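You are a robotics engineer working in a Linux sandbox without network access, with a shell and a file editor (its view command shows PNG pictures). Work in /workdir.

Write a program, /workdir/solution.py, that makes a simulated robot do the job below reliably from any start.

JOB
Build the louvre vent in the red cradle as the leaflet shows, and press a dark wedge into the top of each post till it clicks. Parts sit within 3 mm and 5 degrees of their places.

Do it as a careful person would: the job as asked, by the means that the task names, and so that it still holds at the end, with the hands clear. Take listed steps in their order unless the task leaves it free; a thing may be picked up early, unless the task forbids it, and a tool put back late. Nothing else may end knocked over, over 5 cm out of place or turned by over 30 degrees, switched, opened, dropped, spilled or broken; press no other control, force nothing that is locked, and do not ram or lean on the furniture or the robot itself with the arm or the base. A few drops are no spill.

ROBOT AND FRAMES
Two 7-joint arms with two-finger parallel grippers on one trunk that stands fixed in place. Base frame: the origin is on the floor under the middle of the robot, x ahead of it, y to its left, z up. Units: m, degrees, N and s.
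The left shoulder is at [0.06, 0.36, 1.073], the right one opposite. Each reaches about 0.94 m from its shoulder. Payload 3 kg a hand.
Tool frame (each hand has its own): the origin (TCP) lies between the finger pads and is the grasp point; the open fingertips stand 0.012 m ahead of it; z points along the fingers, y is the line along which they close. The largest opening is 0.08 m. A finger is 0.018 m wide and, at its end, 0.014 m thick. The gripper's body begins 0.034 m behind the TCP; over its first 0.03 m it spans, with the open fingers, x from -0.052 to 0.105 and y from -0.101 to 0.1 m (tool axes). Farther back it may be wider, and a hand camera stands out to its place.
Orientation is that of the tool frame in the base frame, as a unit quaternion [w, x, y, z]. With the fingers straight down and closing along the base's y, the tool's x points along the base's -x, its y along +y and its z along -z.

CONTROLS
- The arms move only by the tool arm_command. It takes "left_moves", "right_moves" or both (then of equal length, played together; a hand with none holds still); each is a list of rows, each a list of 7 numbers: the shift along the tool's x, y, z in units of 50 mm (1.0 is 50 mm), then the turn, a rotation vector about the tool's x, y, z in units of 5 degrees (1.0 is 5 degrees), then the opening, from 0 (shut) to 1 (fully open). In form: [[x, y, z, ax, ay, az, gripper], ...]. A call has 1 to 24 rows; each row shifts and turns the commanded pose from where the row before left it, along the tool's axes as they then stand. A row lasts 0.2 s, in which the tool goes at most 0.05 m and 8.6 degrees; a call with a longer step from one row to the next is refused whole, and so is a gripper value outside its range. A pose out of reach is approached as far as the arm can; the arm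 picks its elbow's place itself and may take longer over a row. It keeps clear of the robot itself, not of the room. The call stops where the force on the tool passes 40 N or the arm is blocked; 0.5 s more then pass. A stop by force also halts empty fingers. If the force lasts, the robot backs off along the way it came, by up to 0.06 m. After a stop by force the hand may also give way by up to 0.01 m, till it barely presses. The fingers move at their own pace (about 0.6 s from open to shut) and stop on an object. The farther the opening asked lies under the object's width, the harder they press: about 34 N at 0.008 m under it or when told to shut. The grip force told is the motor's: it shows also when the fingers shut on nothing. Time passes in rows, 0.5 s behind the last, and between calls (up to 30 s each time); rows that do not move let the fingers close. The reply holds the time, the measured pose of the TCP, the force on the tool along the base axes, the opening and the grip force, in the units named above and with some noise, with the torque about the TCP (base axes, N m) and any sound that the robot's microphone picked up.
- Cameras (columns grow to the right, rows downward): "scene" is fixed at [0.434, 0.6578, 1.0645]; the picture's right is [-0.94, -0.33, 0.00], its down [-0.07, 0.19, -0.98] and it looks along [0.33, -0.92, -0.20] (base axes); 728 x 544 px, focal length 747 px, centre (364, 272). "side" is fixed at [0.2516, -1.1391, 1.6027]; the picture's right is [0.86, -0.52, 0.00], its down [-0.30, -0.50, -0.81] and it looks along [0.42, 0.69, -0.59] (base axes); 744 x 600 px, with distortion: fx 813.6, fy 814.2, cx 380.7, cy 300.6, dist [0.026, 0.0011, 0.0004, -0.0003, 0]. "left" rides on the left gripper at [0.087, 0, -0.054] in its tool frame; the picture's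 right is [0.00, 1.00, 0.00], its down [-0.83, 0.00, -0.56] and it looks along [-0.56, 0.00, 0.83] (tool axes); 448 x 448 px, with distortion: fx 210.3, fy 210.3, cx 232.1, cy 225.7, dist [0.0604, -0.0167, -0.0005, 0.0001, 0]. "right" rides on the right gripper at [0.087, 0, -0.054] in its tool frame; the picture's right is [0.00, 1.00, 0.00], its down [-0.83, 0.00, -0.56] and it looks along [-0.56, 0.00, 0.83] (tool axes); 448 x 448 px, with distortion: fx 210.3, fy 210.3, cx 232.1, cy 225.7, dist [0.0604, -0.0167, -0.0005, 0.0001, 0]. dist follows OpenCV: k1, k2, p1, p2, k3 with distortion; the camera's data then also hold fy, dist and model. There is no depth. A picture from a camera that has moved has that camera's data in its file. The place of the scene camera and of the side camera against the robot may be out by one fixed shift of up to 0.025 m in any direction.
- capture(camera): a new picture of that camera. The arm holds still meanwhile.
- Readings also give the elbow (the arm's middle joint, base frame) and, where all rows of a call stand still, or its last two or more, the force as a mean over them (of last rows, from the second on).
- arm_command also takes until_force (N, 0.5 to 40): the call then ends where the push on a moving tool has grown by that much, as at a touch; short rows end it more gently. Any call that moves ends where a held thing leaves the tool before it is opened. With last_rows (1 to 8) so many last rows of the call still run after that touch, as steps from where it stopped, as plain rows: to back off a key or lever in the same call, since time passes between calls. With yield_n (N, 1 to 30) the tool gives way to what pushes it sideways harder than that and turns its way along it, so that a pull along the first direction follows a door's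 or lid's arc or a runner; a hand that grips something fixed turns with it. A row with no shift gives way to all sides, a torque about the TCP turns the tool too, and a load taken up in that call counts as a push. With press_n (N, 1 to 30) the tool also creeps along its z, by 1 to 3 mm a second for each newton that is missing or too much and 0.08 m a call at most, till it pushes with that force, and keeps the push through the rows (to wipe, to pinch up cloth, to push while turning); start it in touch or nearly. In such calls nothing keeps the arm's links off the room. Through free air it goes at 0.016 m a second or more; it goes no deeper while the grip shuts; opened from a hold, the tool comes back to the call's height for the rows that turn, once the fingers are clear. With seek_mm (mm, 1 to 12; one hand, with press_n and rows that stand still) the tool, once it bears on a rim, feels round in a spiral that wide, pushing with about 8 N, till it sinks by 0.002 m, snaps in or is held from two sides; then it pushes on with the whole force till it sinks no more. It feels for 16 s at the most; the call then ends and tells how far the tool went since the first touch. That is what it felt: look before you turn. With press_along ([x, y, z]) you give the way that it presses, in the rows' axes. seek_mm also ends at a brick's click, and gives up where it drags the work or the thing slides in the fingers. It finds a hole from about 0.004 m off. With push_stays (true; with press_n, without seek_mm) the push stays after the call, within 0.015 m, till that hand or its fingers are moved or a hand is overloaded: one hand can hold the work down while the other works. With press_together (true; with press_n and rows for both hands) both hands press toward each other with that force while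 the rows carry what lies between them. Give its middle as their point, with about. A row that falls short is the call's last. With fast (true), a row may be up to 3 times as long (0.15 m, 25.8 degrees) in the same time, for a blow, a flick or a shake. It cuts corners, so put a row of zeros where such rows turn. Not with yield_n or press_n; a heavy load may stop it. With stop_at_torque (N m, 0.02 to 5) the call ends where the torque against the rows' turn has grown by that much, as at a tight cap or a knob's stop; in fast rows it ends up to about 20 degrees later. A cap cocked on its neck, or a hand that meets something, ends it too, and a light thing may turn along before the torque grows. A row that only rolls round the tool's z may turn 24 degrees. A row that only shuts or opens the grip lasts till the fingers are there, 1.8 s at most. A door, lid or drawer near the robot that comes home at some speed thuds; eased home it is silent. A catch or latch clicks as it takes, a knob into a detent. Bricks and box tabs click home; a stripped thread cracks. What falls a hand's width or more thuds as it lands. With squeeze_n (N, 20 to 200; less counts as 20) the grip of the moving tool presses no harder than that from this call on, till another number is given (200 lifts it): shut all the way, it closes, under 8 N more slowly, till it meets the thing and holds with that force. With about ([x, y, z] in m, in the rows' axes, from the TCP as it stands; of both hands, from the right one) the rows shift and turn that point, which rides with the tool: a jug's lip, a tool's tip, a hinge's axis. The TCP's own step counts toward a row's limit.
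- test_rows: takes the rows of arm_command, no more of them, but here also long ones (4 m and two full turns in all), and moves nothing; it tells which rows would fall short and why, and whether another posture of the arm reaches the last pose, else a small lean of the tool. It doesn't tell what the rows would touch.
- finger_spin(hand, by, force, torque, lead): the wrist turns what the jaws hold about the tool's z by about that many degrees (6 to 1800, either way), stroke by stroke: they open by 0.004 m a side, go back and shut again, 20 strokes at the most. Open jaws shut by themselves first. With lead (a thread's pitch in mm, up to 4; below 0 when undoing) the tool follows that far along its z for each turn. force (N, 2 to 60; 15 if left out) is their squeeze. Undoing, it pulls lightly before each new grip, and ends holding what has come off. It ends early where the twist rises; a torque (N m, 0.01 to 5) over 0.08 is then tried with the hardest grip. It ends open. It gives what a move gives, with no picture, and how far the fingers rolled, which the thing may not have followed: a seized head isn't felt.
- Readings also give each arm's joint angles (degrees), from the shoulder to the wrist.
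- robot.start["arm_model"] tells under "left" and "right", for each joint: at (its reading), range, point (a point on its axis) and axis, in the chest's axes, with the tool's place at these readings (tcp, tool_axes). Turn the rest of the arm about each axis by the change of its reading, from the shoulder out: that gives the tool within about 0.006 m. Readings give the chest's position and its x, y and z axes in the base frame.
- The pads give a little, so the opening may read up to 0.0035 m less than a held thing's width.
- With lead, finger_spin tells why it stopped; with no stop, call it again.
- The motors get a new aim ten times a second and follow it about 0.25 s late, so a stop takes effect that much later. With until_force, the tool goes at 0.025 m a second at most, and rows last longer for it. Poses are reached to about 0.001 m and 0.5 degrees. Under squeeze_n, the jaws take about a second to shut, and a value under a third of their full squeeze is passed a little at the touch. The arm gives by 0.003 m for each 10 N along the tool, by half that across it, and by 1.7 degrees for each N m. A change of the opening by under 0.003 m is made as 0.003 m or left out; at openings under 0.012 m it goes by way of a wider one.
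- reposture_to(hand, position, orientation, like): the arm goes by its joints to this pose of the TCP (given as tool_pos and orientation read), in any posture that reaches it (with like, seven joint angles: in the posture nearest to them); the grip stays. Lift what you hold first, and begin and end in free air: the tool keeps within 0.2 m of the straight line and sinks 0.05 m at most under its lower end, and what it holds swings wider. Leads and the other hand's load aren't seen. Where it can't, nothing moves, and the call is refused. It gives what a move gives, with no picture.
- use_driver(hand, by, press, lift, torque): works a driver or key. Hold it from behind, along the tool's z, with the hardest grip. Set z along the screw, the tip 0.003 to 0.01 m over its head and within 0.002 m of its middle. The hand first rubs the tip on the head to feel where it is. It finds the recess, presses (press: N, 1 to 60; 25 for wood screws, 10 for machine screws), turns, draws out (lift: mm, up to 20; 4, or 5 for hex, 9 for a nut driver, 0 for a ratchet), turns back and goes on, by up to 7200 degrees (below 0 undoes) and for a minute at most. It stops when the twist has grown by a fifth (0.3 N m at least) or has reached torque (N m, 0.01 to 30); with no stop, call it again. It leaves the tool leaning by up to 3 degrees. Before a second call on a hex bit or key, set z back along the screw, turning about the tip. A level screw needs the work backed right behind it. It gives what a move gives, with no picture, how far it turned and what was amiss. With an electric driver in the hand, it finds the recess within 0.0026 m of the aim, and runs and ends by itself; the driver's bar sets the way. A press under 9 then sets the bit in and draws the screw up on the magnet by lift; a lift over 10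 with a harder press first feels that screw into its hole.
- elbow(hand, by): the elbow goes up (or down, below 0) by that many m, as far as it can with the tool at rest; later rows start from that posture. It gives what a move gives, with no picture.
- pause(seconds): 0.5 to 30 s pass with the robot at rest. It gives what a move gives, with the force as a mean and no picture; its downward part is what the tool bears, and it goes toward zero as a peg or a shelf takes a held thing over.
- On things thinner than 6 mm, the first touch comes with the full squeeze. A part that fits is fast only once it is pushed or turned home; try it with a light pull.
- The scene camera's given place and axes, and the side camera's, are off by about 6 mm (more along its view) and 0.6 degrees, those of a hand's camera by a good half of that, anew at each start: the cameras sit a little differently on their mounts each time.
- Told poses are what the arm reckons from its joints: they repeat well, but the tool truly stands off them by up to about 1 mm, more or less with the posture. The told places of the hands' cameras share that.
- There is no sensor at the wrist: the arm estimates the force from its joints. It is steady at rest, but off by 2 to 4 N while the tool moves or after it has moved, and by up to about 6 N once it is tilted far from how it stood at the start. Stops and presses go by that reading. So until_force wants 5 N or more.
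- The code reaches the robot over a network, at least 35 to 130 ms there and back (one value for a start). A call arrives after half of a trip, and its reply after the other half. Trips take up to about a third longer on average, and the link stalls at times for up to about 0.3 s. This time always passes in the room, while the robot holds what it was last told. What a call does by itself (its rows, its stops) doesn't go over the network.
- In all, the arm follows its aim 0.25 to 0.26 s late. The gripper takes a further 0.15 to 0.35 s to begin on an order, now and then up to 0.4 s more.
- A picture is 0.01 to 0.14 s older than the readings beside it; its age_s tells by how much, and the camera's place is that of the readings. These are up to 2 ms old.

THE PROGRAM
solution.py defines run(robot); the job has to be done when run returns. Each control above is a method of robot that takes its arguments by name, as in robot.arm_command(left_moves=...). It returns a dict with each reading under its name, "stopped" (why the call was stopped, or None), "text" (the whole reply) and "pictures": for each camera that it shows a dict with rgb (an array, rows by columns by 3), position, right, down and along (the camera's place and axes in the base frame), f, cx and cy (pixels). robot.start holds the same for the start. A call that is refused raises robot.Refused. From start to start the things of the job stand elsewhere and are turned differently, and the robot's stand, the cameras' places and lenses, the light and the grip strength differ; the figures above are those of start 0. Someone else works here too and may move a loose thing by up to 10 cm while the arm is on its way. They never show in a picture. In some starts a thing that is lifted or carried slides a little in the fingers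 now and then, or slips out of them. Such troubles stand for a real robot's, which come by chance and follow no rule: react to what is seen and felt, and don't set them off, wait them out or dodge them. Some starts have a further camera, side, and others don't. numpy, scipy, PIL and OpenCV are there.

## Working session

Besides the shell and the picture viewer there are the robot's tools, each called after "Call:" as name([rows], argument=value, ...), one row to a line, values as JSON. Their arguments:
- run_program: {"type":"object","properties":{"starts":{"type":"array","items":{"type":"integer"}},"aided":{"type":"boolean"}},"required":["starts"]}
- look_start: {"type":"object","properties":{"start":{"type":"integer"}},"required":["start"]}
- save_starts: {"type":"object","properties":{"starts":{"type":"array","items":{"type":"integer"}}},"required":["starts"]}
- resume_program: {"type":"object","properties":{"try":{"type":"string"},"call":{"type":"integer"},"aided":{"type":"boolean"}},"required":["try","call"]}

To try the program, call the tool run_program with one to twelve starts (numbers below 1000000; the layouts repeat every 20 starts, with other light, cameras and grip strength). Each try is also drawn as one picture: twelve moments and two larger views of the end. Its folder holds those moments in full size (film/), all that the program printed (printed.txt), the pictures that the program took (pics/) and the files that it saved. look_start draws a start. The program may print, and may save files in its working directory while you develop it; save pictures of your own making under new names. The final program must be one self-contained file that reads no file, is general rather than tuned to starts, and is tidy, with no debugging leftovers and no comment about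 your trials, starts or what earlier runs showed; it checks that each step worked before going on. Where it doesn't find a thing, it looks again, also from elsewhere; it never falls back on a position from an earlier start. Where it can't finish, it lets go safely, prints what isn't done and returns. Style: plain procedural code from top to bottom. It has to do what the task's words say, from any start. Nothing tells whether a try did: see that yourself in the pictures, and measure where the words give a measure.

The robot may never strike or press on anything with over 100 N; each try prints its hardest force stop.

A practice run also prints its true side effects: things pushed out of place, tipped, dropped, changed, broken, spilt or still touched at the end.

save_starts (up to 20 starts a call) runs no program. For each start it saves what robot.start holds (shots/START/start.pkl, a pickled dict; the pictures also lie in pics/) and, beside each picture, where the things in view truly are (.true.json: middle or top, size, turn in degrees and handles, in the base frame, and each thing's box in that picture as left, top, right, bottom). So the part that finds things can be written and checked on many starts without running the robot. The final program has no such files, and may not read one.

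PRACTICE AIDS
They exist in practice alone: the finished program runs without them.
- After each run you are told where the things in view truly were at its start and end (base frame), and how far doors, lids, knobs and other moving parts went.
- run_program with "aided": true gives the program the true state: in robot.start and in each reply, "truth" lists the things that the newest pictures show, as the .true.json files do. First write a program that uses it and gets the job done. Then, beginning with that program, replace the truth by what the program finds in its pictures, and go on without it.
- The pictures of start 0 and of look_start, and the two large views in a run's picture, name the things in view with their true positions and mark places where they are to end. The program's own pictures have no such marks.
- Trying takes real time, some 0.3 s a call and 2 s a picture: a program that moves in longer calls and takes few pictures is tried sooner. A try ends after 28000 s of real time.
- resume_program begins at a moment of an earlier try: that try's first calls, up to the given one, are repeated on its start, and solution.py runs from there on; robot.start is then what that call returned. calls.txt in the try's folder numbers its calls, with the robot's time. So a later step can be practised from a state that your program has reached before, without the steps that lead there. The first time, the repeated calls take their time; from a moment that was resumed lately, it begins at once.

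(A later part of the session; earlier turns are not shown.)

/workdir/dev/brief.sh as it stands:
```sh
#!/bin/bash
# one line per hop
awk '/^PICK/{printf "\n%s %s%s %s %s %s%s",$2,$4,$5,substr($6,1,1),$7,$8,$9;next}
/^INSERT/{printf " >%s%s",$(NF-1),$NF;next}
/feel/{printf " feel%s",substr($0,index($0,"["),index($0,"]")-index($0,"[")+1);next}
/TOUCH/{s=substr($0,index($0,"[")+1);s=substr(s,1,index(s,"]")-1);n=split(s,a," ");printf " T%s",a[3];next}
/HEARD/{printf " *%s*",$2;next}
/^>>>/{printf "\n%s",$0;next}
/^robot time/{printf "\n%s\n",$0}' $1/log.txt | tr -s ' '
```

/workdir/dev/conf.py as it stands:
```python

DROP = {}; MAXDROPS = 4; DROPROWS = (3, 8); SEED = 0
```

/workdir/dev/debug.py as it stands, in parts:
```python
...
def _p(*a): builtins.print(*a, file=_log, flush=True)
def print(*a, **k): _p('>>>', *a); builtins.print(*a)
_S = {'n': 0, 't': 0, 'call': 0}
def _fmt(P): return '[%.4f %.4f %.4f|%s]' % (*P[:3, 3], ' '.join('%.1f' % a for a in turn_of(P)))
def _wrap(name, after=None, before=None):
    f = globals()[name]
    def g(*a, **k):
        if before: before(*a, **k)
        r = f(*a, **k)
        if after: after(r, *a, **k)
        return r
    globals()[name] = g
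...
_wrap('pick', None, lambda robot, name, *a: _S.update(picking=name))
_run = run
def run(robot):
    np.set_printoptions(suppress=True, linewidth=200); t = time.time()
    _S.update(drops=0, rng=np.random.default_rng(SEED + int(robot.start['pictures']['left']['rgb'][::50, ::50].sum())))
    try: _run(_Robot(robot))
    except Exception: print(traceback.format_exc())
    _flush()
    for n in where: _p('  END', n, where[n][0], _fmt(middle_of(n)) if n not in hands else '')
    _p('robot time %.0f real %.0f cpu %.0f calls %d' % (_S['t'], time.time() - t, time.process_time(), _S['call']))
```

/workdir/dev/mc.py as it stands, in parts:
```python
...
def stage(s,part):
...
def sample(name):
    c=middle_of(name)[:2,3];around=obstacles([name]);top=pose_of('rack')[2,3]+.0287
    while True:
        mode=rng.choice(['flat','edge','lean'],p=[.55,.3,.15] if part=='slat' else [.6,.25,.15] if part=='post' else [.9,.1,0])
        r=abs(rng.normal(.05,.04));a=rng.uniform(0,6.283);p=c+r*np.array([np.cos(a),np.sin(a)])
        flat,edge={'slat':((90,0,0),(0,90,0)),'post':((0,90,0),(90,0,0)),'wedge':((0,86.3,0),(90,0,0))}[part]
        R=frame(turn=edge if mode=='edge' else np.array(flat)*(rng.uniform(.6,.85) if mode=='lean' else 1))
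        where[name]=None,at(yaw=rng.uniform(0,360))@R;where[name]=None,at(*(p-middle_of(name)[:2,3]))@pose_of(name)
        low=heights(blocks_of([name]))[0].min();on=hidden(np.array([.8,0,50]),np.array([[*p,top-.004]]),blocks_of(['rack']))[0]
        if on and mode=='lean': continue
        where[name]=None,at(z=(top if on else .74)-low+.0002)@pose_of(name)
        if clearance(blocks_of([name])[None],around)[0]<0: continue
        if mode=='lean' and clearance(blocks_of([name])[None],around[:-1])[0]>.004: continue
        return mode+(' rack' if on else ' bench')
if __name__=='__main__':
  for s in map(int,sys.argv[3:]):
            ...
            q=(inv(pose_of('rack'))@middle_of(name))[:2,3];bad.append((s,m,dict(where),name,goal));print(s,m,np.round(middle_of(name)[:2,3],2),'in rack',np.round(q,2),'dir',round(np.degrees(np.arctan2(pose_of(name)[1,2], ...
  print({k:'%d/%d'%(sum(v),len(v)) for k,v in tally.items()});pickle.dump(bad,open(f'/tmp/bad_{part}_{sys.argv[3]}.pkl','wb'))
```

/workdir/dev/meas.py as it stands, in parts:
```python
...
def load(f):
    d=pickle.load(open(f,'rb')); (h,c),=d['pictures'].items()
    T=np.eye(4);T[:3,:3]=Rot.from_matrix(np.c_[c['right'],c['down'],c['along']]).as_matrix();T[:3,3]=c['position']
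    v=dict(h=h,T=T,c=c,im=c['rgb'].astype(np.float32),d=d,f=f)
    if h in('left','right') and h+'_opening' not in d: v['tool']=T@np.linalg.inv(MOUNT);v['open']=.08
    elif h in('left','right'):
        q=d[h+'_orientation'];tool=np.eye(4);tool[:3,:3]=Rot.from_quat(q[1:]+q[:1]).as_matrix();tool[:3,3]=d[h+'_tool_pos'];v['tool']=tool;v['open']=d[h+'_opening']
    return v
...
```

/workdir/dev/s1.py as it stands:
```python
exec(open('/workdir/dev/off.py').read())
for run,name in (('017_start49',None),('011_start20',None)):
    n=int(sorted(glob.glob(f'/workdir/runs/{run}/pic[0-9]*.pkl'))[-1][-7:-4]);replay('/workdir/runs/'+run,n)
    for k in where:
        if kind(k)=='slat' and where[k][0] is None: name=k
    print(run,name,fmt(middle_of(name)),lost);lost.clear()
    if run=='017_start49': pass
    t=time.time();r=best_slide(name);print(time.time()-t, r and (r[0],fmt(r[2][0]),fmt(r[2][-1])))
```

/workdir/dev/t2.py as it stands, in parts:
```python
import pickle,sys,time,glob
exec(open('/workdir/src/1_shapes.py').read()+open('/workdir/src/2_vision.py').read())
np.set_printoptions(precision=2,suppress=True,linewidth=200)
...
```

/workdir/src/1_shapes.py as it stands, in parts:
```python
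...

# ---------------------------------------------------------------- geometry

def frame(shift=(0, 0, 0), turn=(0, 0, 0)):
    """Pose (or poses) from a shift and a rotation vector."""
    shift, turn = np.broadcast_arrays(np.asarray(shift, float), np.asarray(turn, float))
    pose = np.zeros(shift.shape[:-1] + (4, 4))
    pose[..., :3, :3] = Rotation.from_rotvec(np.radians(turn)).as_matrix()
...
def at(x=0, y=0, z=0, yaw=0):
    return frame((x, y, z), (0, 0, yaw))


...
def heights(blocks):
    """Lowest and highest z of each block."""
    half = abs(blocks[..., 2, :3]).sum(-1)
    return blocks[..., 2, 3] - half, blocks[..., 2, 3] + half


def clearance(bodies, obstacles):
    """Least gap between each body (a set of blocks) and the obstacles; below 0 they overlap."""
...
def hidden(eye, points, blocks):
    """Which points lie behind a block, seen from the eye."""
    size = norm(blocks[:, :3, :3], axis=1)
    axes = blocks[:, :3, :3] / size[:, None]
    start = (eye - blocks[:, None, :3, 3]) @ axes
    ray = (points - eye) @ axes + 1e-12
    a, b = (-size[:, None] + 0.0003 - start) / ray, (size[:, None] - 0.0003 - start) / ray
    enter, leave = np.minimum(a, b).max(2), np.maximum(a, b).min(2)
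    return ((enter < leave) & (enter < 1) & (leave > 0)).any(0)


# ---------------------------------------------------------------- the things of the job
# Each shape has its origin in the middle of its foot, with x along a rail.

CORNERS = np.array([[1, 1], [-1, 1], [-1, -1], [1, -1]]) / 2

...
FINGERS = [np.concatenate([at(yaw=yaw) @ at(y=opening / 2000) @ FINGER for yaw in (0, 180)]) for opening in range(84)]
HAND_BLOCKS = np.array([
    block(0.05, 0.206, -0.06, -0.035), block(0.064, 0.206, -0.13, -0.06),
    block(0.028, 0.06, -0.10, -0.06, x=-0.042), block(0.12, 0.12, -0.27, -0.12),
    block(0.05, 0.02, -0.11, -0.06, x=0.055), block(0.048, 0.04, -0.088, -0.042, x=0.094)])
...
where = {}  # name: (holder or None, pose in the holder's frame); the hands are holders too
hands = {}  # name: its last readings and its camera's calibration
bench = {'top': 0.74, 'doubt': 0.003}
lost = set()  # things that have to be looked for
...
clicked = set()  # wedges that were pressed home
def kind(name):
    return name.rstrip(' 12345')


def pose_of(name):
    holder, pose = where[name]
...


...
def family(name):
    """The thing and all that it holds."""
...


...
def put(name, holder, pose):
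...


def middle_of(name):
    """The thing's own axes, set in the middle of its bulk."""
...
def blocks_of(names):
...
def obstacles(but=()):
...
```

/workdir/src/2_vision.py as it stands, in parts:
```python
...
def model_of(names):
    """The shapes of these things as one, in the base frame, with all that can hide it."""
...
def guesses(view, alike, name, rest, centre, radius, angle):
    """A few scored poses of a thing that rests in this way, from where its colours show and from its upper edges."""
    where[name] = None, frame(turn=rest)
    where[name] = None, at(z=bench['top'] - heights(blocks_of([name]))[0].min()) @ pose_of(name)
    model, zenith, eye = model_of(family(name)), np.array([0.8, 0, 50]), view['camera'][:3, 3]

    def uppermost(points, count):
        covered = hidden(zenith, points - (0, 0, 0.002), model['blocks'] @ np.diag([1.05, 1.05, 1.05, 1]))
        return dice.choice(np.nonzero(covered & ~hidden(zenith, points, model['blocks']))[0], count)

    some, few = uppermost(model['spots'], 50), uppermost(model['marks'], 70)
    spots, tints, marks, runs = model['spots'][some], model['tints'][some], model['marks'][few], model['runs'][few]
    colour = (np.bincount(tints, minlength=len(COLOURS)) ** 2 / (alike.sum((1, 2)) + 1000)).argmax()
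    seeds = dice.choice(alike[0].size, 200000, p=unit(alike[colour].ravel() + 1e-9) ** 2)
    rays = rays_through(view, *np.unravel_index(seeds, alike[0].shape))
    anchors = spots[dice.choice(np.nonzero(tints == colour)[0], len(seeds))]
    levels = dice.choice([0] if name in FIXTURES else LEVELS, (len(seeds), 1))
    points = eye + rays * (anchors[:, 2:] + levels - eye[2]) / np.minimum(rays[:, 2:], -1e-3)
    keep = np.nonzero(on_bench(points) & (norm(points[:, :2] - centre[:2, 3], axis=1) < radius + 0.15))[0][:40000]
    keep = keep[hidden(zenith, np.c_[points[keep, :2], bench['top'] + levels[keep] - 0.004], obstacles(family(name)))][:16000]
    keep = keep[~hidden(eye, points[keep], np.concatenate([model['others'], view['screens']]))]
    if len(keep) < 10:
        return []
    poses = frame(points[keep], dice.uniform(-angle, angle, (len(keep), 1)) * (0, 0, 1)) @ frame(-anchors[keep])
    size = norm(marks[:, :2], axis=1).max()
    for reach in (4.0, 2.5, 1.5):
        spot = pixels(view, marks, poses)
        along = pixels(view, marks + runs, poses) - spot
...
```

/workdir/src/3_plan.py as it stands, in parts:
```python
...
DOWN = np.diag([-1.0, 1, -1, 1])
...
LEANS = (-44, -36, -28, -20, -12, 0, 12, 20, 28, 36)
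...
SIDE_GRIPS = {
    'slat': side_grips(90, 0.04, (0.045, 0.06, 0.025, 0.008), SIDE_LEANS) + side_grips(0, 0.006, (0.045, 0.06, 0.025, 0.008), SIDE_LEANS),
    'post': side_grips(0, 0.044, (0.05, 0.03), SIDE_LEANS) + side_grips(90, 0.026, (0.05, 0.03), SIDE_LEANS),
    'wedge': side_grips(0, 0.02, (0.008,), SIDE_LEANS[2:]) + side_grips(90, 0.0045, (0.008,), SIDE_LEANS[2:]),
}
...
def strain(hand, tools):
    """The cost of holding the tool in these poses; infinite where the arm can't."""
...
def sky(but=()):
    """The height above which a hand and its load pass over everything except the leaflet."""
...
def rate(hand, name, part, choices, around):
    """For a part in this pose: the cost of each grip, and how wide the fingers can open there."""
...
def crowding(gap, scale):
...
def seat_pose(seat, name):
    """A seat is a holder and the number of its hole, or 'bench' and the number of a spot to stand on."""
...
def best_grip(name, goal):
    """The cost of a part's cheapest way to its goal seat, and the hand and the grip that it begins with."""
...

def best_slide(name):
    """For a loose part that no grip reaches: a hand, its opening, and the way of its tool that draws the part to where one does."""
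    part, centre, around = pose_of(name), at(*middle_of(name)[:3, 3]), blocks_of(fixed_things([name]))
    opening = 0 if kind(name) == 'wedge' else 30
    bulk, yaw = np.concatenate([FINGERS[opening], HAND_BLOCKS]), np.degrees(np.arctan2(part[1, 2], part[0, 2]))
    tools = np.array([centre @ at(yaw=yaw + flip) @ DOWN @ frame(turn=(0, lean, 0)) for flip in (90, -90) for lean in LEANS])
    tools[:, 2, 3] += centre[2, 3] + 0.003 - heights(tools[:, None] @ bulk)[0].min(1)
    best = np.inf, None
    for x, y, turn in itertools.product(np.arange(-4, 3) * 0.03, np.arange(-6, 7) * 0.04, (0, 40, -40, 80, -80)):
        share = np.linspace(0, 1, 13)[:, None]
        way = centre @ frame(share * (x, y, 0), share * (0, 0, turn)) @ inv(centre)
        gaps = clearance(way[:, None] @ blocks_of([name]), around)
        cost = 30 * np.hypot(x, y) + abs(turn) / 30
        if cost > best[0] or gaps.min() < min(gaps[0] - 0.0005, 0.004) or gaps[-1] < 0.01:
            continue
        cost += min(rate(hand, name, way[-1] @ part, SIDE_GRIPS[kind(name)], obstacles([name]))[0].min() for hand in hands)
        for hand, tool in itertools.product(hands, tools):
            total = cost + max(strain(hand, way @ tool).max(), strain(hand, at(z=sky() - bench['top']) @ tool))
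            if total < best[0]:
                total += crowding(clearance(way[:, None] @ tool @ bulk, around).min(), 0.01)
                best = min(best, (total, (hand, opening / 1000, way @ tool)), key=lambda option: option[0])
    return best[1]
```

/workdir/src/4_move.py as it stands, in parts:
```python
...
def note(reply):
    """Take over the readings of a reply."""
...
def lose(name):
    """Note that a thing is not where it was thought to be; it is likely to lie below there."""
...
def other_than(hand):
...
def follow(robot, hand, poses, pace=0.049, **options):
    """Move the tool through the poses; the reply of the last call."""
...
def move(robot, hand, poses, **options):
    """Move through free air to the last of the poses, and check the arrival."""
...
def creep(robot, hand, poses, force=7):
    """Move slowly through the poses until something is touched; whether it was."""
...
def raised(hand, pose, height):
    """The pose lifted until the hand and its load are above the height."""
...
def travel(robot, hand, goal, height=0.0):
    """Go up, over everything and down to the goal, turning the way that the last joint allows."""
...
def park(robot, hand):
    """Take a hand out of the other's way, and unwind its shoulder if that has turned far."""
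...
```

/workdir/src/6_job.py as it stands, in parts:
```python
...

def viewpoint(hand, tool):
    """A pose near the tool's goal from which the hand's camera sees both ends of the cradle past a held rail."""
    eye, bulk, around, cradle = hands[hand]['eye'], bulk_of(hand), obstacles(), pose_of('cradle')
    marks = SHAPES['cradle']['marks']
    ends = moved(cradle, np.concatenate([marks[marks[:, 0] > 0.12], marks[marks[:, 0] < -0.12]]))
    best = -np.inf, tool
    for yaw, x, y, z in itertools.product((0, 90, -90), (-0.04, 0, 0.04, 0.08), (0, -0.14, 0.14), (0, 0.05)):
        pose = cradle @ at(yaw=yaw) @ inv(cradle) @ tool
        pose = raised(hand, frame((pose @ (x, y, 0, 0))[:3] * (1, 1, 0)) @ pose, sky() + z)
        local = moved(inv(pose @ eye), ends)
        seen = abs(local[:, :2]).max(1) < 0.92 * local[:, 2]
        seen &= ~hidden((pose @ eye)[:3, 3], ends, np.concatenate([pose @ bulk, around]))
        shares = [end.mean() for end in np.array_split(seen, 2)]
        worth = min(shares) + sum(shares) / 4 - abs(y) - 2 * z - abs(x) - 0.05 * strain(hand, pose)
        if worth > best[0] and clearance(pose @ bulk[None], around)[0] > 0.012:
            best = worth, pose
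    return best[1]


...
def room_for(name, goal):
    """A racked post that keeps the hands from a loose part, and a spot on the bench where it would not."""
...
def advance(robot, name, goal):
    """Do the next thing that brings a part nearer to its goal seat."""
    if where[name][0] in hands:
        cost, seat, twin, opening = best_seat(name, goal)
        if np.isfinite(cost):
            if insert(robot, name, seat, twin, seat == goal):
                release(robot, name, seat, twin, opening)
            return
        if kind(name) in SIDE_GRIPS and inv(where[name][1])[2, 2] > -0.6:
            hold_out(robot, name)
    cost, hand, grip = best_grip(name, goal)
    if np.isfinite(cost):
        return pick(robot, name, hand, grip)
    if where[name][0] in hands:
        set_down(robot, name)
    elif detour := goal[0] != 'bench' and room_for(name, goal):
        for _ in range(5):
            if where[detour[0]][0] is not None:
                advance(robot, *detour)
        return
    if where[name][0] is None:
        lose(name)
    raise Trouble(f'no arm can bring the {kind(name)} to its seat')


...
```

```bash
cd /workdir && python3 - <<'EOF'
s=open('src/3_plan.py').read()
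s=s[:s.index('\n\ndef best_slide')]+'''

def best_slide(name):
    """For a loose part that no grip reaches: a hand, its opening, and a way along which it draws the part into reach."""
    part, centre, around = pose_of(name), at(*middle_of(name)[:3, 3]), obstacles([name])
    opening, yaw = 0 if kind(name) == 'wedge' else 30, np.degrees(np.arctan2(part[1, 2], part[0, 2]))
    tools = np.array([centre @ at(yaw=yaw + flip) @ DOWN @ frame(turn=(0, lean, 0)) for flip in (90, -90) for lean in LEANS])
    tools[:, 2, 3] += centre[2, 3] + 0.003 - heights(tools[:, None] @ FINGERS[opening])[0].min(1)
    body, share = blocks_of([name]), np.linspace(0, 1, 13)[:, None]
    bulk, footing = np.concatenate([FINGERS[opening], HAND_BLOCKS]), heights(body)[0].min() - 0.006
    best = np.inf, None
    for x, y, turn in itertools.product(np.arange(-4, 3) * 0.02, np.arange(-8, 9) * 0.03, (0, 40, -40, 80, -80)):
        way = centre @ frame(share * (x, y, 0), share * (0, 0, turn)) @ inv(centre)
        gaps, cost = clearance(at(z=0.004) @ way[:, None] @ body, around), 30 * np.hypot(x, y) + abs(turn) / 30
        if cost > best[0] or gaps.min() < min(gaps[0] - 0.0005, 0.003) or not borne(centre[None, :2, 3] + (x, y), footing, around)[0]:
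            continue
        cost += min(rate(hand, name, way[-1] @ part, SIDE_GRIPS[kind(name)], around)[0].min() for hand in hands)
        for hand, tool in itertools.product(hands, tools):
            total = cost + max(strain(hand, way @ tool).max(), strain(hand, at(z=sky() - bench['top']) @ tool))
            if total < best[0]:
                total += crowding(clearance(way[:, None] @ tool @ bulk, around).min(), 0.01)
                best = min(best, (total, (hand, opening / 1000, way @ tool)), key=lambda option: option[0])
    return best[1]
'''
open('src/3_plan.py','w').write(s)
s=open('src/1_shapes.py').read()
s=s.replace('''    return ((enter < leave) & (enter < 1) & (leave > 0)).any(0)
''','''    return ((enter < leave) & (enter < 1) & (leave > 0)).any(0)


def borne(places, levels, blocks):
    """At which places (x, y) a block reaches higher than the level."""
    return hidden(ZENITH, np.c_[places, np.broadcast_to(levels, len(places))], blocks)
''').replace('''# ---------------------------------------------------------------- geometry

''','''# ---------------------------------------------------------------- geometry

ZENITH = np.array([0.8, 0, 50])


''')
open('src/1_shapes.py','w').write(s)
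s=open('src/2_vision.py').read()
s=s.replace("model, zenith, eye = model_of(family(name)), np.array([0.8, 0, 50]), view['camera'][:3, 3]","model, eye = model_of(family(name)), view['camera'][:3, 3]")
s=s.replace("keep[hidden(zenith, np.c_[points[keep, :2], bench['top'] + levels[keep] - 0.004], obstacles(family(name)))][:16000]","keep[borne(points[keep, :2], bench['top'] + levels[keep, 0] - 0.004, obstacles(family(name)))][:16000]")
s=s.replace('hidden(zenith','hidden(ZENITH')
open('src/2_vision.py','w').write(s)
s=open('src/6_job.py').read()
s=s.replace('''def viewpoint(hand''','''def slide(robot, name, hand, opening, way):
    """Draw a loose part along with the fingertips pressed on it."""
    park(robot, other_than(hand))
    hands[hand]['aperture'] = opening
    travel(robot, hand, raised(hand, way[0], heights(blocks_of([name]))[1].max() + 0.015))
    if creep(robot, hand, [at(z=-0.01) @ way[0]], 8):
        high, down = (pose_of(hand) - way[0])[2, 3], (-pose_of(hand)[2, :3]).tolist()
        follow(robot, hand, at(z=high) @ way[1:], pace=0.008, press_n=12, press_along=down)
        put(name, None, way[-1] @ inv(way[0]) @ pose_of(name))
    lose(name)
    move(robot, hand, [at(z=0.03) @ pose_of(hand)], pace=0.015)


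def viewpoint(hand''')
s=s.replace('''    elif detour :=''','''    elif where[name][0] is None and kind(name) in SIDE_GRIPS and (plan := best_slide(name)):
        return slide(robot, name, *plan)
    elif detour :=''')
open('src/6_job.py','w').write(s)
EOF
grep -n zenith src/*; python3 dev/s1.py
cat > dev/mc2.py <<'EOF'
# mc2.py part n layouts... : drops along the way from rack to cradle; grip, else slide, else room_for
import sys
exec(open('/workdir/dev/mc.py').read().split("if __name__")[0].replace("c=middle_of(name)[:2,3];","c=middle_of(name)[:2,3];u=rng.choice([0,rng.random(),1]);c=c*(1-u)+u*seat_pose(goal,name)[:2,3];"))
for s in map(int,sys.argv[3:]):
    for _ in range(N):
        name,goal=stage(s,part);m=sample(name);c,h,g=best_grip(name,goal);r='grip'
        if not np.isfinite(c):
            r=('slide' if best_slide(name) else '')+('room' if room_for(name,goal) else '') or 'FAIL'
            print(s,m,r,np.round(middle_of(name)[:2,3],2),'in rack',np.round((inv(pose_of('rack'))@middle_of(name))[:2,3],2),'cradle',np.round((inv(pose_of('cradle'))@middle_of(name))[:2,3],2),'dir',round(np.degrees(np.arctan2(pose_of(name)[1,2],pose_of(name)[0,2]))%180),flush=True)
            if r=='FAIL': bad.append((s,m,dict(where),name,goal))
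        tally[m].append(r)
print({k:dict(collections.Counter(v)) for k,v in tally.items()});pickle.dump(bad,open(f'/tmp/bad_{part}_{sys.argv[3]}.pkl','wb'))
EOF
(timeout 560 python3 dev/mc2.py slat 10 0 1 2 3 4 5 6 7 8 9 > /tmp/mA.txt 2>&1 &) ; timeout 560 python3 dev/mc2.py slat 10 10 11 12 13 14 15 16 17 18 19 > /tmp/mB.txt 2>&1; sleep 5; cat /tmp/mA.txt /tmp/mB.txt
```

```text
017_start49 slat 5 [0.8231 -0.0784 0.7413|7.4 -123.7 -123.8] {'slat 5'}
2.918301820755005 ('right', '[0.8231 -0.0784 0.7579|-178.0 -10.7 -18.7]', '[0.8431 -0.2584 0.7579|-178.0 -10.7 -18.7]')
011_start20 slat 2 [0.8193 0.0060 0.7751|46.0 -26.1 -49.8] set()
2.3717041015625 None
0 flat rack room [0.81 0.03] in rack [0.04 0.06] cradle [-0.15 -0.18] dir 66
0 flat rack room [ 0.79 -0.02] in rack [0.09 0.04] cradle [-0.12 -0.14] dir 120
1 edge bench FAIL [ 0.81 -0.22] in rack [0.29 0.1 ] cradle [-0.05 -0.1 ] dir 141
2 edge bench FAIL [ 0.8  -0.12] in rack [0.28 0.09] cradle [ 0.03 -0.11] dir 135
2 edge bench slide [ 0.79 -0.13] in rack [0.3  0.08] cradle [ 0.02 -0.09] dir 121
2 edge bench slide [ 0.79 -0.13] in rack [0.3  0.07] cradle [ 0.02 -0.09] dir 128
3 edge rack room [0.8  0.03] in rack [0.09 0.03] cradle [-0.08  0.18] dir 150
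3 flat rack room [0.81 0.04] in rack [0.09 0.04] cradle [-0.08  0.19] dir 121
3 flat bench FAIL [ 0.8  -0.07] in rack [0.2  0.03] cradle [-0.04  0.08] dir 152
3 flat bench FAIL [ 0.78 -0.03] in rack [0.15 0.01] cradle [-0.07  0.12] dir 8
3 flat rack slideroom [0.83 0.1 ] in rack [0.02 0.06] cradle [-0.09  0.26] dir 129
3 flat bench FAIL [ 0.74 -0.03] in rack [ 0.15 -0.03] cradle [-0.11  0.1 ] dir 167
3 edge bench room [ 0.82 -0.05] in rack [0.17 0.05] cradle [-0.03  0.12] dir 166
5 edge bench room [0.92 0.22] in rack [-0.06  0.12] cradle [-0.27 -0.34] dir 32
5 flat rack room [0.8  0.09] in rack [0.09 0.02] cradle [-0.1  -0.26] dir 128
5 lean bench FAIL [ 0.85 -0.25] in rack [0.42 0.12] cradle [-0.01  0.07] dir 123
6 flat bench slide [ 0.67 -0.16] in rack [ 0.38 -0.06] cradle [0.09 0.09] dir 9
6 flat bench slide [ 0.68 -0.16] in rack [ 0.37 -0.06] cradle [0.09 0.09] dir 8
7 flat bench slide [ 0.7  -0.07] in rack [ 0.22 -0.02] cradle [ 0.02 -0.11] dir 20
7 flat bench slide [ 0.7  -0.28] in rack [ 0.44 -0.03] cradle [0.07 0.11] dir 178
7 flat bench FAIL [0.85 0.07] in rack [0.09 0.13] cradle [-0.16 -0.2 ] dir 46
8 flat rack slideroom [0.79 0.21] in rack [-0.04  0.02] cradle [0.36 0.09] dir 59
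10 edge rack slideroom [0.68 0.13] in rack [ 0.04 -0.04] cradle [0.19 0.27] dir 153
11 edge bench slide [0.82 0.1 ] in rack [0.18 0.1 ] cradle [0.  0.1] dir 7
12 flat bench slide [ 0.65 -0.19] in rack [ 0.27 -0.07] cradle [-0.02  0.09] dir 57
12 flat bench slide [ 0.64 -0.2 ] in rack [ 0.27 -0.08] cradle [-0.03  0.1 ] dir 67
12 flat bench slide [ 0.79 -0.32] in rack [0.39 0.07] cradle [-0.06 -0.09] dir 58
13 edge bench slide [0.82 0.17] in rack [0.   0.08] cradle [0.2  0.26] dir 92
14 flat bench slide [ 0.75 -0.23] in rack [0.44 0.05] cradle [0.01 0.11] dir 158
15 flat bench FAIL [ 0.84 -0.04] in rack [0.27 0.05] cradle [-0.02  0.11] dir 138
15 edge bench FAIL [0.81 0.04] in rack [0.19 0.03] cradle [-0.11  0.12] dir 56
16 flat bench slide [ 0.66 -0.18] in rack [ 0.26 -0.05] cradle [-0.08  0.1 ] dir 34
16 flat bench slide [ 0.71 -0.13] in rack [0.21 0.  ] cradle [-0.01  0.1 ] dir 51
16 lean bench slideroom [ 0.78 -0.07] in rack [0.14 0.07] cradle [0.09 0.11] dir 79
16 edge bench slide [0.84 0.13] in rack [-0.06  0.12] cradle [0.26 0.23] dir 61
17 edge bench slide [ 0.86 -0.18] in rack [0.38 0.15] cradle [-0.08 -0.09] dir 116
17 edge bench slide [ 0.86 -0.21] in rack [0.41 0.15] cradle [-0.11 -0.09] dir 81
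18 flat rack room [0.81 0.05] in rack [0.08 0.04] cradle [-0.18  0.12] dir 81
18 edge bench room [ 0.85 -0.07] in rack [0.19 0.08] cradle [-0.07  0.07] dir 119
18 flat bench slide [0.9  0.26] in rack [-0.13  0.13] cradle [-0.28  0.32] dir 66
18 edge bench slide [0.86 0.1 ] in rack [0.03 0.09] cradle [-0.19  0.19] dir 100
18 flat rack slideroom [0.81 0.13] in rack [-0.    0.04] cradle [-0.24  0.18] dir 144
19 edge rack room [0.69 0.11] in rack [ 0.   -0.03] cradle [0.29 0.18] dir 157
19 flat bench slide [0.86 0.14] in rack [-0.03  0.13] cradle [0.38 0.05] dir 64
{'flat rack': {'grip': 18, 'room': 1, 'slideroom': 1}, 'edge bench': {'grip': 25, 'slide': 6, 'FAIL': 1, 'room': 1}, 'flat bench': {'grip': 17, 'slide': 8, 'FAIL': 1}, 'edge rack': {'grip': 13, 'slideroom': 1, 'room': 1}, 'lean bench': {'grip': 5, 'slideroom': 1}}
```

```bash
cd /workdir && cat dev/x1.py | head -40; cat build.sh; grep -n "no arm" -B12 runs/017_start49/log.txt | head -40; tail -2 /tmp/mA.txt
```

```text
import pickle
def run(robot):
    np.set_printoptions(suppress=True, linewidth=200, precision=2)
    w,h,b,c,l=pickle.load(open('/workdir/runs/014_start38/state296.pkl','rb'))
    where.update(w);hands.update(h);bench.update(b)
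    note(robot.capture(camera='right') and robot.pause(seconds=.5))
    hand,name,seat='right','wedge 2',('top rail',0)
    twin=min(SYMMETRY,key=lambda t:miss(seat_pose(seat,name)@t,pose_of(name))[1])
    S=seat_pose(seat,name)@twin
    def tool(lift): return at(z=lift)@S@inv(where[name][1])
    def tell(tag):
        r=robot.pause(seconds=.5);note(r)
        T=robot.capture(camera=hand)['truth']
        wd=min((t for t in T if t['name']=='dark wedge'),key=lambda t:norm(t['centre']-S[:3,3]))
        ps=min((t for t in T if t['name']=='tenoned post'),key=lambda t:norm(t['centre']-S[:3,3]))
        print(tag,'high %.1f'%((pose_of(hand)-tool(0))[2,3]*1e3),'tilt',wd['tilt'],'rel',(np.subtract(wd['centre'],ps['centre']))@S[:3,:3]*1e3,'F',np.array(r['right_wrist_force'])@S[:3,:3],'Tq',np.array(r['right_wrist_torque'])@S[:3,:3])
    tell('start')
    for aside in (0,0,.001,-.001,.002,-.002,.003,-.003):
        aim=frame(aside*S[:3,1])
        move(robot,hand,[aim@tool(.02)]);tell(' hover')
        t=creep(robot,hand,[aim@tool(.005)],6);tell('aside %.0f %s'%(aside*1e3,t))
        move(robot,hand,[aim@tool(.02)],pace=.02)
#!/bin/bash
cd /workdir; cat src/[1-9]_*.py > solution.py
[ "$1" = final ] || cat dev/conf.py dev/debug.py >> solution.py
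python3 -c "exec(open('/workdir/solution.py').read())" && wc -l solution.py
287-     fit cradle      0.89 (e0.89 c0.81 L3278) d [ 0.5 -1.1 -0.1] mm [ 0.1  0.2 -0.1] deg
288-     discover cradle left 0.91 [0.7159 -0.0804 0.7383|0.6 0.2 -84.7]
289-   look 154 left t=329 faint 19
290-     fit slat 3      0.74 (e0.76 c0.99 L387) d [ 0.4 -0.1  0.5] mm [ 0.  -0.2 -0. ] deg
291-     fit cradle      0.82 (e0.82 c0.79 L3818) d [-0.1  0.5 -0.3] mm [ 0.2  0.3 -0. ] deg
292-    follow 155 left err [0.3 0.1 2.7] [ 0.6  0.1 -0.2] F [0.6 0.1 0.5] o 0.04 TOUCH
293-   look 156 left t=333 faint 19
294-     fit slat 3      0.60 (e0.62 c0.88 L313) d [ 1.2 -0.3 -0.9] mm [-0.1  5.  -0.1] deg
295-    fingers left 0.062 -> 0.0621 0.1 [0.6 0.  0.3]
296-   look 159 left t=335 faint 19
297-     fit cradle      0.83 (e0.84 c0.79 L4017) d [ 0.1 -0.3  0. ] mm [0.1 0.2 0. ] deg
298-     fit slat 3      0.76 (e0.79 c0.98 L269) d [-0.1  0.   0.1] mm [-0.  -0.1 -0.1] deg
299:>>> no arm can bring the slat to its seat
--
304-   look 165 right t=348 faint 16
305-     fit cradle      0.86 (e0.87 c0.78 L3900) d [1.5 0.7 0.3] mm [0.2 0.2 0. ] deg
306-     discover slat 5 right 0.81 [0.8170 -0.0238 0.7407|89.9 5.4 5.4]
307-     locate slat 5 0.81 None
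308-    follow 166 right err [ 2.5 -0.2 -1.8] [ 0.1  0.2 -0. ] F [ 0.6 -0.1 -1.9] o 0.08 
309-    travel 166 right [ 0.47 -0.45  1.08] q [5.8, -22.9, -16.9, 140.4, -7.3, 62.1, -6.4] est [  0.397  61.682 -12.388]
310-    travel 167 left [0.74  0.052 0.957] q [38.3, 44.4, -20.5, 71.8, 15.4, 66.8, -8.0] est [ 0.665 65.787 -0.75 ]
311-   look 168 left t=361 faint 18
312-     fit cradle      0.90 (e0.91 c0.72 L3372) d [-0.5  0.1  0.3] mm [ 0.2  0.1 -0.1] deg
313-     fit rack        0.88 (e0.89 c0.86 L1714) d [-0.5  1.4  0.1] mm [0.  0.1 0.2] deg
314-     fit slat 5      0.82 (e0.86 c0.97 L251) d [ 0.4 -0.4 -0. ] mm [ 0.1 -0.  -0.2] deg
315-     confirm 0.90 [0.8172 -0.0239 0.7409|90.0 5.3 5.4]
316:>>> no arm can bring the slat to its seat
--
323-     fit cradle      0.86 (e0.87 c0.73 L3809) d [ 0.7 -0.4  0.2] mm [0.2 0.2 0.1] deg
324-     discover slat 5 right 0.80 [0.8299 -0.1332 0.7409|7.3 -123.8 -123.8]
325-     locate slat 5 0.80 None
326-    follow 174 right err [ 1.7  0.6 -1.4] [ 0.  -0.6  0.2] F [ 1.5  0.  -2.4] o 0.08 
327-    travel 174 right [ 0.47 -0.45  1.08] q [5.5, -23.6, -16.5, 141.2, -7.4, 61.1, -6.3] est [  0.393  60.822 -12.587]
328-    follow 175 left err [-1.4 -1.1 -2.4] [ 0.1  0.3 -0.2] F [-0.2 -1.  -0.2] o 0.08 
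329-    travel 175 left [0.74  0.051 0.957] q [27.2, 43.0, -3.9, 71.8, 3.0, 65.6, -2.1] est [ 0.665 65.626 -0.698]
330-   look 176 left t=386 faint 18
331-     fit cradle      0.90 (e0.91 c0.75 L3408) d [-0.5  0.7  0.3] mm [ 0.2  0.  -0.1] deg
332-     fit rack        0.89 (e0.90 c0.87 L1712) d [0.1 0.4 0.1] mm [ 0.   0.1 -0. ] deg
333-     fit slat 5      0.84 (e0.88 c0.93 L254) d [ 1.1 -0.3  0. ] mm [ 0.1 -0.   0.1] deg
334-     confirm 0.91 [0.8306 -0.1334 0.7406|7.5 -123.7 -123.9]
9 flat bench slide [ 0.84 -0.13] in rack [0.35 0.12] cradle [0.06 0.12] dir 93
{'flat rack': {'grip': 16, 'room': 4, 'slideroom': 2}, 'edge bench': {'grip': 26, 'FAIL': 2, 'slide': 2, 'room': 2}, 'flat bench': {'grip': 17, 'FAIL': 4, 'slide': 5}, 'edge rack': {'grip': 17, 'room': 1}, 'lean bench': {'FAIL': 1, 'grip': 1}}
```

```bash
cd /workdir && python3 - <<'EOF'
s=open('dev/debug.py').read()
s=s.replace("_run = run\n","""_wrap('slide', None, lambda robot, name, hand, o, way: _p('SLIDE', _S['call'], name, hand, _fmt(way[0]), _fmt(way[-1])))
def _resume(robot):
    w, h, b, c, l = pickle.load(open(RESUME, 'rb')); where.update(w); hands.update(h); bench.update(b); clicked.update(c); lost.update(l); note(robot.start)
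if RESUME: survey = _resume
_run = run
""")
s=s.replace("int(robot.start['pictures']['left']['rgb'][::50, ::50].sum())","(0 if RESUME else int(robot.start['pictures']['left']['rgb'][::50, ::50].sum()))")
open('dev/debug.py','w').write(s)
EOF
echo "
DROP = {}; MAXDROPS = 4; DROPROWS = (3, 8); SEED = 0; RESUME = '/workdir/runs/017_start49/state158.pkl'" > dev/conf.py; ./build.sh; sed -n '157,162p' runs/017_start49/calls.txt | cut -c1-150; sed -i 's|^/HEARD/|/^SLIDE/{printf "\\n%s",$0;next}\n/HEARD/|' dev/brief.sh
```

```text
1625 solution.py
157 334.1 s arm_command
158 335.0 s arm_command
159 335.1 s capture
160 339.4 s arm_command
161 340.6 s elbow
162 341.5 s elbow
```

Call:
resume_program(try="017_start49", call=158, aided=true)

```text
start 49: the program ran to its end; ended at 628 s after 146 calls; force stops 0; side effects: none; picture: runs/018_start49/film.png
truly, at the start (base frame, m): red vent cradle middle [0.717, -0.081, 0.755], turned -85.0 degrees; dark bottom rail middle [0.76, -0.319, 0.76], turned 16.0 degrees; light top rail middle [0.727, -0.464, 0.759], turned -20.0 degrees; pale slat middle [0.774, 0.311, 0.804], turned -47.0 degrees; pale slat middle [0.772, 0.267, 0.804], turned -47.0 degrees; pale slat middle [0.771, 0.223, 0.804], turned -47.0 degrees; pale slat middle [0.769, 0.179, 0.804], turned -47.0 degrees; pale slat middle [0.767, 0.135, 0.804], turned -47.0 degrees; tenoned post middle [0.694, 0.316, 0.812], turned -92.0 degrees; tenoned post middle [0.687, 0.136, 0.812], turned -92.0 degrees; dark wedge middle [0.692, 0.251, 0.773], turned -92.0 degrees; dark wedge middle [0.69, 0.201, 0.773], turned -92.0 degrees; vent rail board middle [0.724, -0.413, 0.744], turned -87.0 degrees; slat rack middle [0.731, 0.224, 0.754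], turned -92.0 degrees; orange work shirt middle [0.723, 0.58, 0.751], its own corners (two of the hem, then the upper outer ends) [[0.88, 0.626, 0.748], [0.88, 0.534, 0.75], [0.778, 0.48, 0.75], [0.778, 0.681, 0.75]], the middle of its top edge [0.906, 0.58, 0.742], 29% lying open
truly, at the end (base frame, m): red vent cradle middle [0.717, -0.081, 0.755], turned -85.0 degrees; dark bottom rail middle [0.717, -0.081, 0.773], turned 95.0 degrees; light top rail middle [0.717, -0.081, 0.876], turned 95.0 degrees; pale slat middle [0.723, -0.149, 0.825], turned -40.0 degrees; pale slat middle [0.717, -0.081, 0.825], turned 140.0 degrees; pale slat middle [0.714, -0.047, 0.825], turned -40.0 degrees; pale slat middle [0.72, -0.115, 0.825], turned -40.0 degrees; pale slat middle [0.711, -0.013, 0.825], turned -40.0 degrees; tenoned post middle [0.706, 0.032, 0.829], turned -85.0 degrees; tenoned post middle [0.727, -0.193, 0.829], turned -85.0 degrees; dark wedge middle [0.706, 0.032, 0.892], turned -85.0 degrees; dark wedge middle [0.727, -0.193, 0.892], turned -85.0 degrees; vent rail board middle [0.724, -0.413, 0.744], turned -87.0 degrees; orange work shirt middle [0.723, 0.58, 0.751], its own corners (two of the hem, then the upper outer ends) [[0.88, 0.626, 0.748], [0.88, 0.534, 0.75], [0.778, 0.48, 0.75], [0.778, 0.681, 0.75]], the middle of its top edge [0.906, 0.58, 0.742], 29% lying open
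truly, parts that move: brown spares carton right bottom flap turns from 90 (shut) to 0 (open) degrees: -0 at the start, -0 to -0 on the way, -0 at the end; brown spares carton back bottom flap turns from 90 (shut) to 0 (open) degrees: 0 at the start, 0 to 0 on the way, 0 at the end
the left arm fell short
The vent is built.
```

```bash
cd /workdir && dev/brief.sh runs/018_start49; grep -n "SLIDE" -A22 runs/018_start49/log.txt | cut -c1-190; grep -n "fell short" -B9 runs/018_start49/log.txt | cut -c1-190
```

```text
SLIDE 0 slat 5 right [0.8236 -0.0785 0.7578|-178.0 -10.6 -18.7] [0.8436 -0.2585 0.7578|-178.0 -10.6 -18.7] T11.9
12 slat5 r w40 lean-105 T6.7
23 slat5 l w40 lean0 >rail',4)
>>> the left arm fell short >rail',4) T17.1 feel[ 0.1 1. -13.6]
47 post2 r w44 lean-12 >rail',0) T4.7
63 post1 l w44 lean0 >rail',1) T4.8
79 toprail r w44 lean0 >rail',0) T4.1
97 wedge2 l w20 lean0 >rail',0)
113 wedge2 r w20 lean0 >rail',1) *snap* T16.1
128 wedge1 l w20 lean0 >rail',0) *snap* T14.4
>>> The vent is built.
robot time 628 real 442 cpu 74 calls 146
1:SLIDE 0 slat 5 right [0.8236 -0.0785 0.7578|-178.0 -10.6 -18.7] [0.8436 -0.2585 0.7578|-178.0 -10.6 -18.7]
2-    follow 1 left err [-0.3 -1.9 -2.3] [-0.3  0.3  0.2] F [-0.1 -0.3  0.2] o 0.0621 
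3-    travel 1 left [0.47 0.45 1.08] q [49.1, -39.8, -53.7, 139.0, -32.7, 70.9, 15.1] est [  0.395  61.856 -12.132]
4-    follow 3 right err [1.1 0.3 1.8] [-0.   0.2 -0. ] F [ 0.6 -0.1 -1.1] o 0.0299 
5-    travel 3 right [ 0.824 -0.078  0.773] q [18.2, 69.0, 4.2, 55.6, -9.2, 44.1, -161.4] est [   0.697   44.028 -163.566]
6-    follow 4 right err [-0.5 -0.1 11.9] [-0.   0.2 -0. ] F [-0.5 -0.4 -0.1] o 0.0299 TOUCH
7-    follow 5 right err [ 1.9  4.7 -0.6] [ 1.  -0.3  0.1] F [-2.   6.  11.2] o 0.0307 
8-    follow 6 right err [-2.4 -2.6 -9.6] [-1.2  0.2 -0. ] F [-0.2  1.1 -1.9] o 0.0299 
9-FIND 7 slat 5
10-    travel 9 right [ 0.74  -0.204  0.956] q [31.3, 34.8, -23.0, 88.7, 15.0, 59.5, 4.4] est [ 0.617 58.359 12.8  ]
11-   look 10 right t=364 faint 16
12-     fit cradle      0.83 (e0.83 c0.81 L2811) d [ 0.9 -0.1 -0.6] mm [0.1 0.2 0.3] deg
13-     discover slat 5 right 0.84 [0.8292 -0.1198 0.7404|89.9 4.6 4.7]
14-     locate slat 5 0.84 None
15-    follow 11 right err [-1.4  0.7  1.2] [ 0.2 -0.  -0.1] F [ 0.5  0.3 -0.5] o 0.08 
16-    travel 11 right [ 0.74  -0.045  0.956] q [40.0, 45.4, -22.5, 70.6, 17.4, 67.0, 41.9] est [ 0.666 65.522 49.932]
17-   look 12 right t=371 faint 16
18-     fit cradle      0.88 (e0.88 c0.71 L3615) d [0.5 0.4 0.6] mm [ 0.2  0.2 -0.2] deg
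19-     fit slat 5      0.86 (e0.89 c0.89 L244) d [ 0.9 -0.7  0. ] mm [0.1 0.  0. ] deg
20-     confirm 0.90 [0.8293 -0.1202 0.7406|89.9 4.5 4.9]
21-PICK 12 t=371 slat 5 right w40 lean -105 x0 z21 [0.8408 -0.2296 0.7406|6.8 -124.3 -124.3]
22-    travel 13 right [ 0.839 -0.209  0.911] q [6.4, 59.8, 2.6, 49.6, 13.3, 70.7, -93.2] est [  0.705  70.655 -93.966]
23-   look 14 right t=375 faint 17
38-    follow 26 left err [-1.5  1.1  0.9] [-0.   0.2  0.2] F [ 1.1 -0.3  1.1] o 0.0621 
39-    follow 27 left err [ 0.3  0.2 -0.7] [-0.4 -0.2 -0.3] F [ 0.6 -0.4  0.2] o 0.0621 
40-    fingers left 0 -> 0.04 42.9 [-1.8  0.6  0.1]
41-    fingers right 0.06 -> 0.0597 0.1 [-1.  -0.5 -1.1]
42-INSERT 30 t=402 slat 5 ('bottom rail', 4)
43-    follow 31 right err [ 0.2 -2.1 -1. ] [ 0.3 -0.3  0.1] F [ 1.2 -0.3 -0.9] o 0.0597 
44-    travel 31 right [ 0.47 -0.45  1.08] q [-75.2, -41.1, 54.4, 138.9, 34.7, 71.6, -41.2] est [  0.394  61.257 -13.122]
45-    follow 33 left err [-42.2   9.8  53.1] [ -2.   -0.9 -81.5] F [ 0.5 -1.  -0.4] o 0.04 
46-    follow 34 left err [-40.5  11.5  50.7] [ -2.   -1.1 -78.8] F [-0.2  0.4  0.4] o 0.04 
47:>>> the left arm fell short
```

```bash
cd /workdir && sed -n '24,37p;47,58p' runs/018_start49/log.txt | cut -c1-190; sed -n 1,400p runs/018_start49/calls.txt | wc -l
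```

```text
     fit slat 5      0.84 (e0.87 c0.87 L304) d [-1.9 -1.3  0.2] mm [0.3 0.  0. ] deg
     discover slat 5 right 0.84 [0.8390 -0.2309 0.7407|6.8 -124.0 -124.6]
   look 16 right t=378 faint 12
     fit slat 5      0.81 (e0.83 c0.85 L393) d [ 0.8 -0.1  1. ] mm [0.1 0.2 0.1] deg
    follow 18 right err [ 0.2 -1.1  6.7] [-0.1 -0.   0.3] F [ 0.2 -0.2 -0.2] o 0.0522 TOUCH
    fingers right 0 -> 0.0386 43.4 [-0.3 -0.7 -2.1]
    follow 22 right err [-1.8 -1.3 -1.1] [ 0.1 -0.4  0.1] F [ 0.1 -0.3 -2.3] o 0.0386 
    travel 22 right [ 0.627 -0.012  1.018] q [-30.2, 40.9, 52.2, 118.6, 107.6, 64.2, -162.7] est [   0.491   87.134 -151.93 ]
   look 23 right t=389 faint 31
     fit slat 5      0.80 (e0.82 c0.73 L321) d [ 0.3 -0.1  3.9] mm [0.1 3.8 0.1] deg
PICK 23 t=389 slat 5 left w40 lean 0 x0 z104 [0.6280 -0.0024 0.9991|0.3 5.2 165.1]
    travel 24 left [0.629 0.004 1.142] q [163.7, -36.6, -112.7, 79.6, -30.8, 83.1, -55.8] est [  0.641  77.473 -74.37 ]
   look 25 left t=394 faint 23
     fit slat 5      0.85 (e0.88 c0.99 L355) d [-1.4  2.  -1.5] mm [ 0.2  0.1 -0.2] deg
>>> the left arm fell short
INSERT 37 t=418 slat 5 ('bottom rail', 4)
    travel 38 left [ 0.712 -0.015  1.001] q [23.1, 43.0, 10.9, 65.4, -7.8, 72.5, 84.0] est [ 0.679 72.173 80.622]
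   look 39 left t=422 faint 21
     fit slat 5      0.77 (e0.78 c0.99 L434) d [ 0.  -0.5  0.5] mm [-0.   0.6  0. ] deg
     fit cradle      0.84 (e0.84 c0.75 L3387) d [-0.8 -1.   0.1] mm [ 0.1  0.1 -0.1] deg
     discover cradle left 0.87 [0.7159 -0.0807 0.7382|0.5 0.0 -84.9]
   look 41 left t=426 faint 20
     fit slat 5      0.83 (e0.85 c0.96 L382) d [-0.  -0.2  0.4] mm [0.  0.3 0. ] deg
     fit cradle      0.84 (e0.84 c0.76 L3616) d [0.5 0.1 0.4] mm [ 0.4  0.3 -0.1] deg
    follow 42 left err [ 0.2 -0.1 17.1] [ 0.  -0.1 -0.2] F [-0.3  0.2  0.1] o 0.04 TOUCH
    feel [  0.1   1.  -13.6] F [ 0.8 -0.9  1.2] it sank and bears again, or is held from two sides; the comm
304
```

```bash
cd /workdir && for r in runs/01[5-8]_*; do echo -n "$r: "; grep " travel " $r/log.txt | sed 's/.*q \[//; s/\].*//' | awk -F, '{n++; if ($1>100||$1<-100) a++; if ($1>70||$1<-70) b++} END{printf "n %d  >70 %d  >100 %d  ",n,b,a}'; grep -c "fell short" $r/log.txt; done; grep -h " travel " runs/017*/log.txt | grep "0.47 " | sed 's/.*q \[//; s/\].*//' | awk -F, '{print int($2/5)*5}' | sort -n | uniq -c | tr '\n' ' '; echo;  grep -h " travel " runs/017*/log.txt | grep -v "0.47 " | sed 's/.*q \[//; s/\].*//' | awk -F, '{print int($2/10)*10}' | sort -n | uniq -c | tr '\n' ' '
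```

```text
runs/015_start38: n 0  >70 0  >100 0  runs/016_start38: n 28  >70 0  >100 0  0
runs/016_start40: n 40  >70 0  >100 0  0
runs/016_start41: n 35  >70 0  >100 0  0
runs/016_start42: n 45  >70 0  >100 0  0
runs/016_start43: n 25  >70 1  >100 1  0
runs/016_start46: n 39  >70 0  >100 0  0
runs/016_start47: n 38  >70 1  >100 1  1
runs/016_start51: n 46  >70 0  >100 0  0
runs/016_start55: n 52  >70 0  >100 0  0
runs/016_start58: n 265  >70 10  >100 7  0
runs/017_start38: n 53  >70 0  >100 0  0
runs/017_start43: n 54  >70 1  >100 1  0
runs/017_start45: n 93  >70 3  >100 3  0
runs/017_start48: n 50  >70 0  >100 0  0
runs/017_start49: n 77  >70 0  >100 0  0
runs/017_start58: n 53  >70 0  >100 0  0
runs/017_start63: n 57  >70 2  >100 2  0
runs/017_start65: n 62  >70 2  >100 1  0
runs/018_start49: n 29  >70 2  >100 1  1
      1 -50       1 -40       3 -35      10 -30      16 -25      95 -20       5 30       1 35       2 40 
     13 0      21 10      28 20      69 30      94 40      97 50      42 60       1 70 grep: runs/015_start38/log.txt: No such file or directory
grep: runs/015_start38/log.txt: No such file or directory
```

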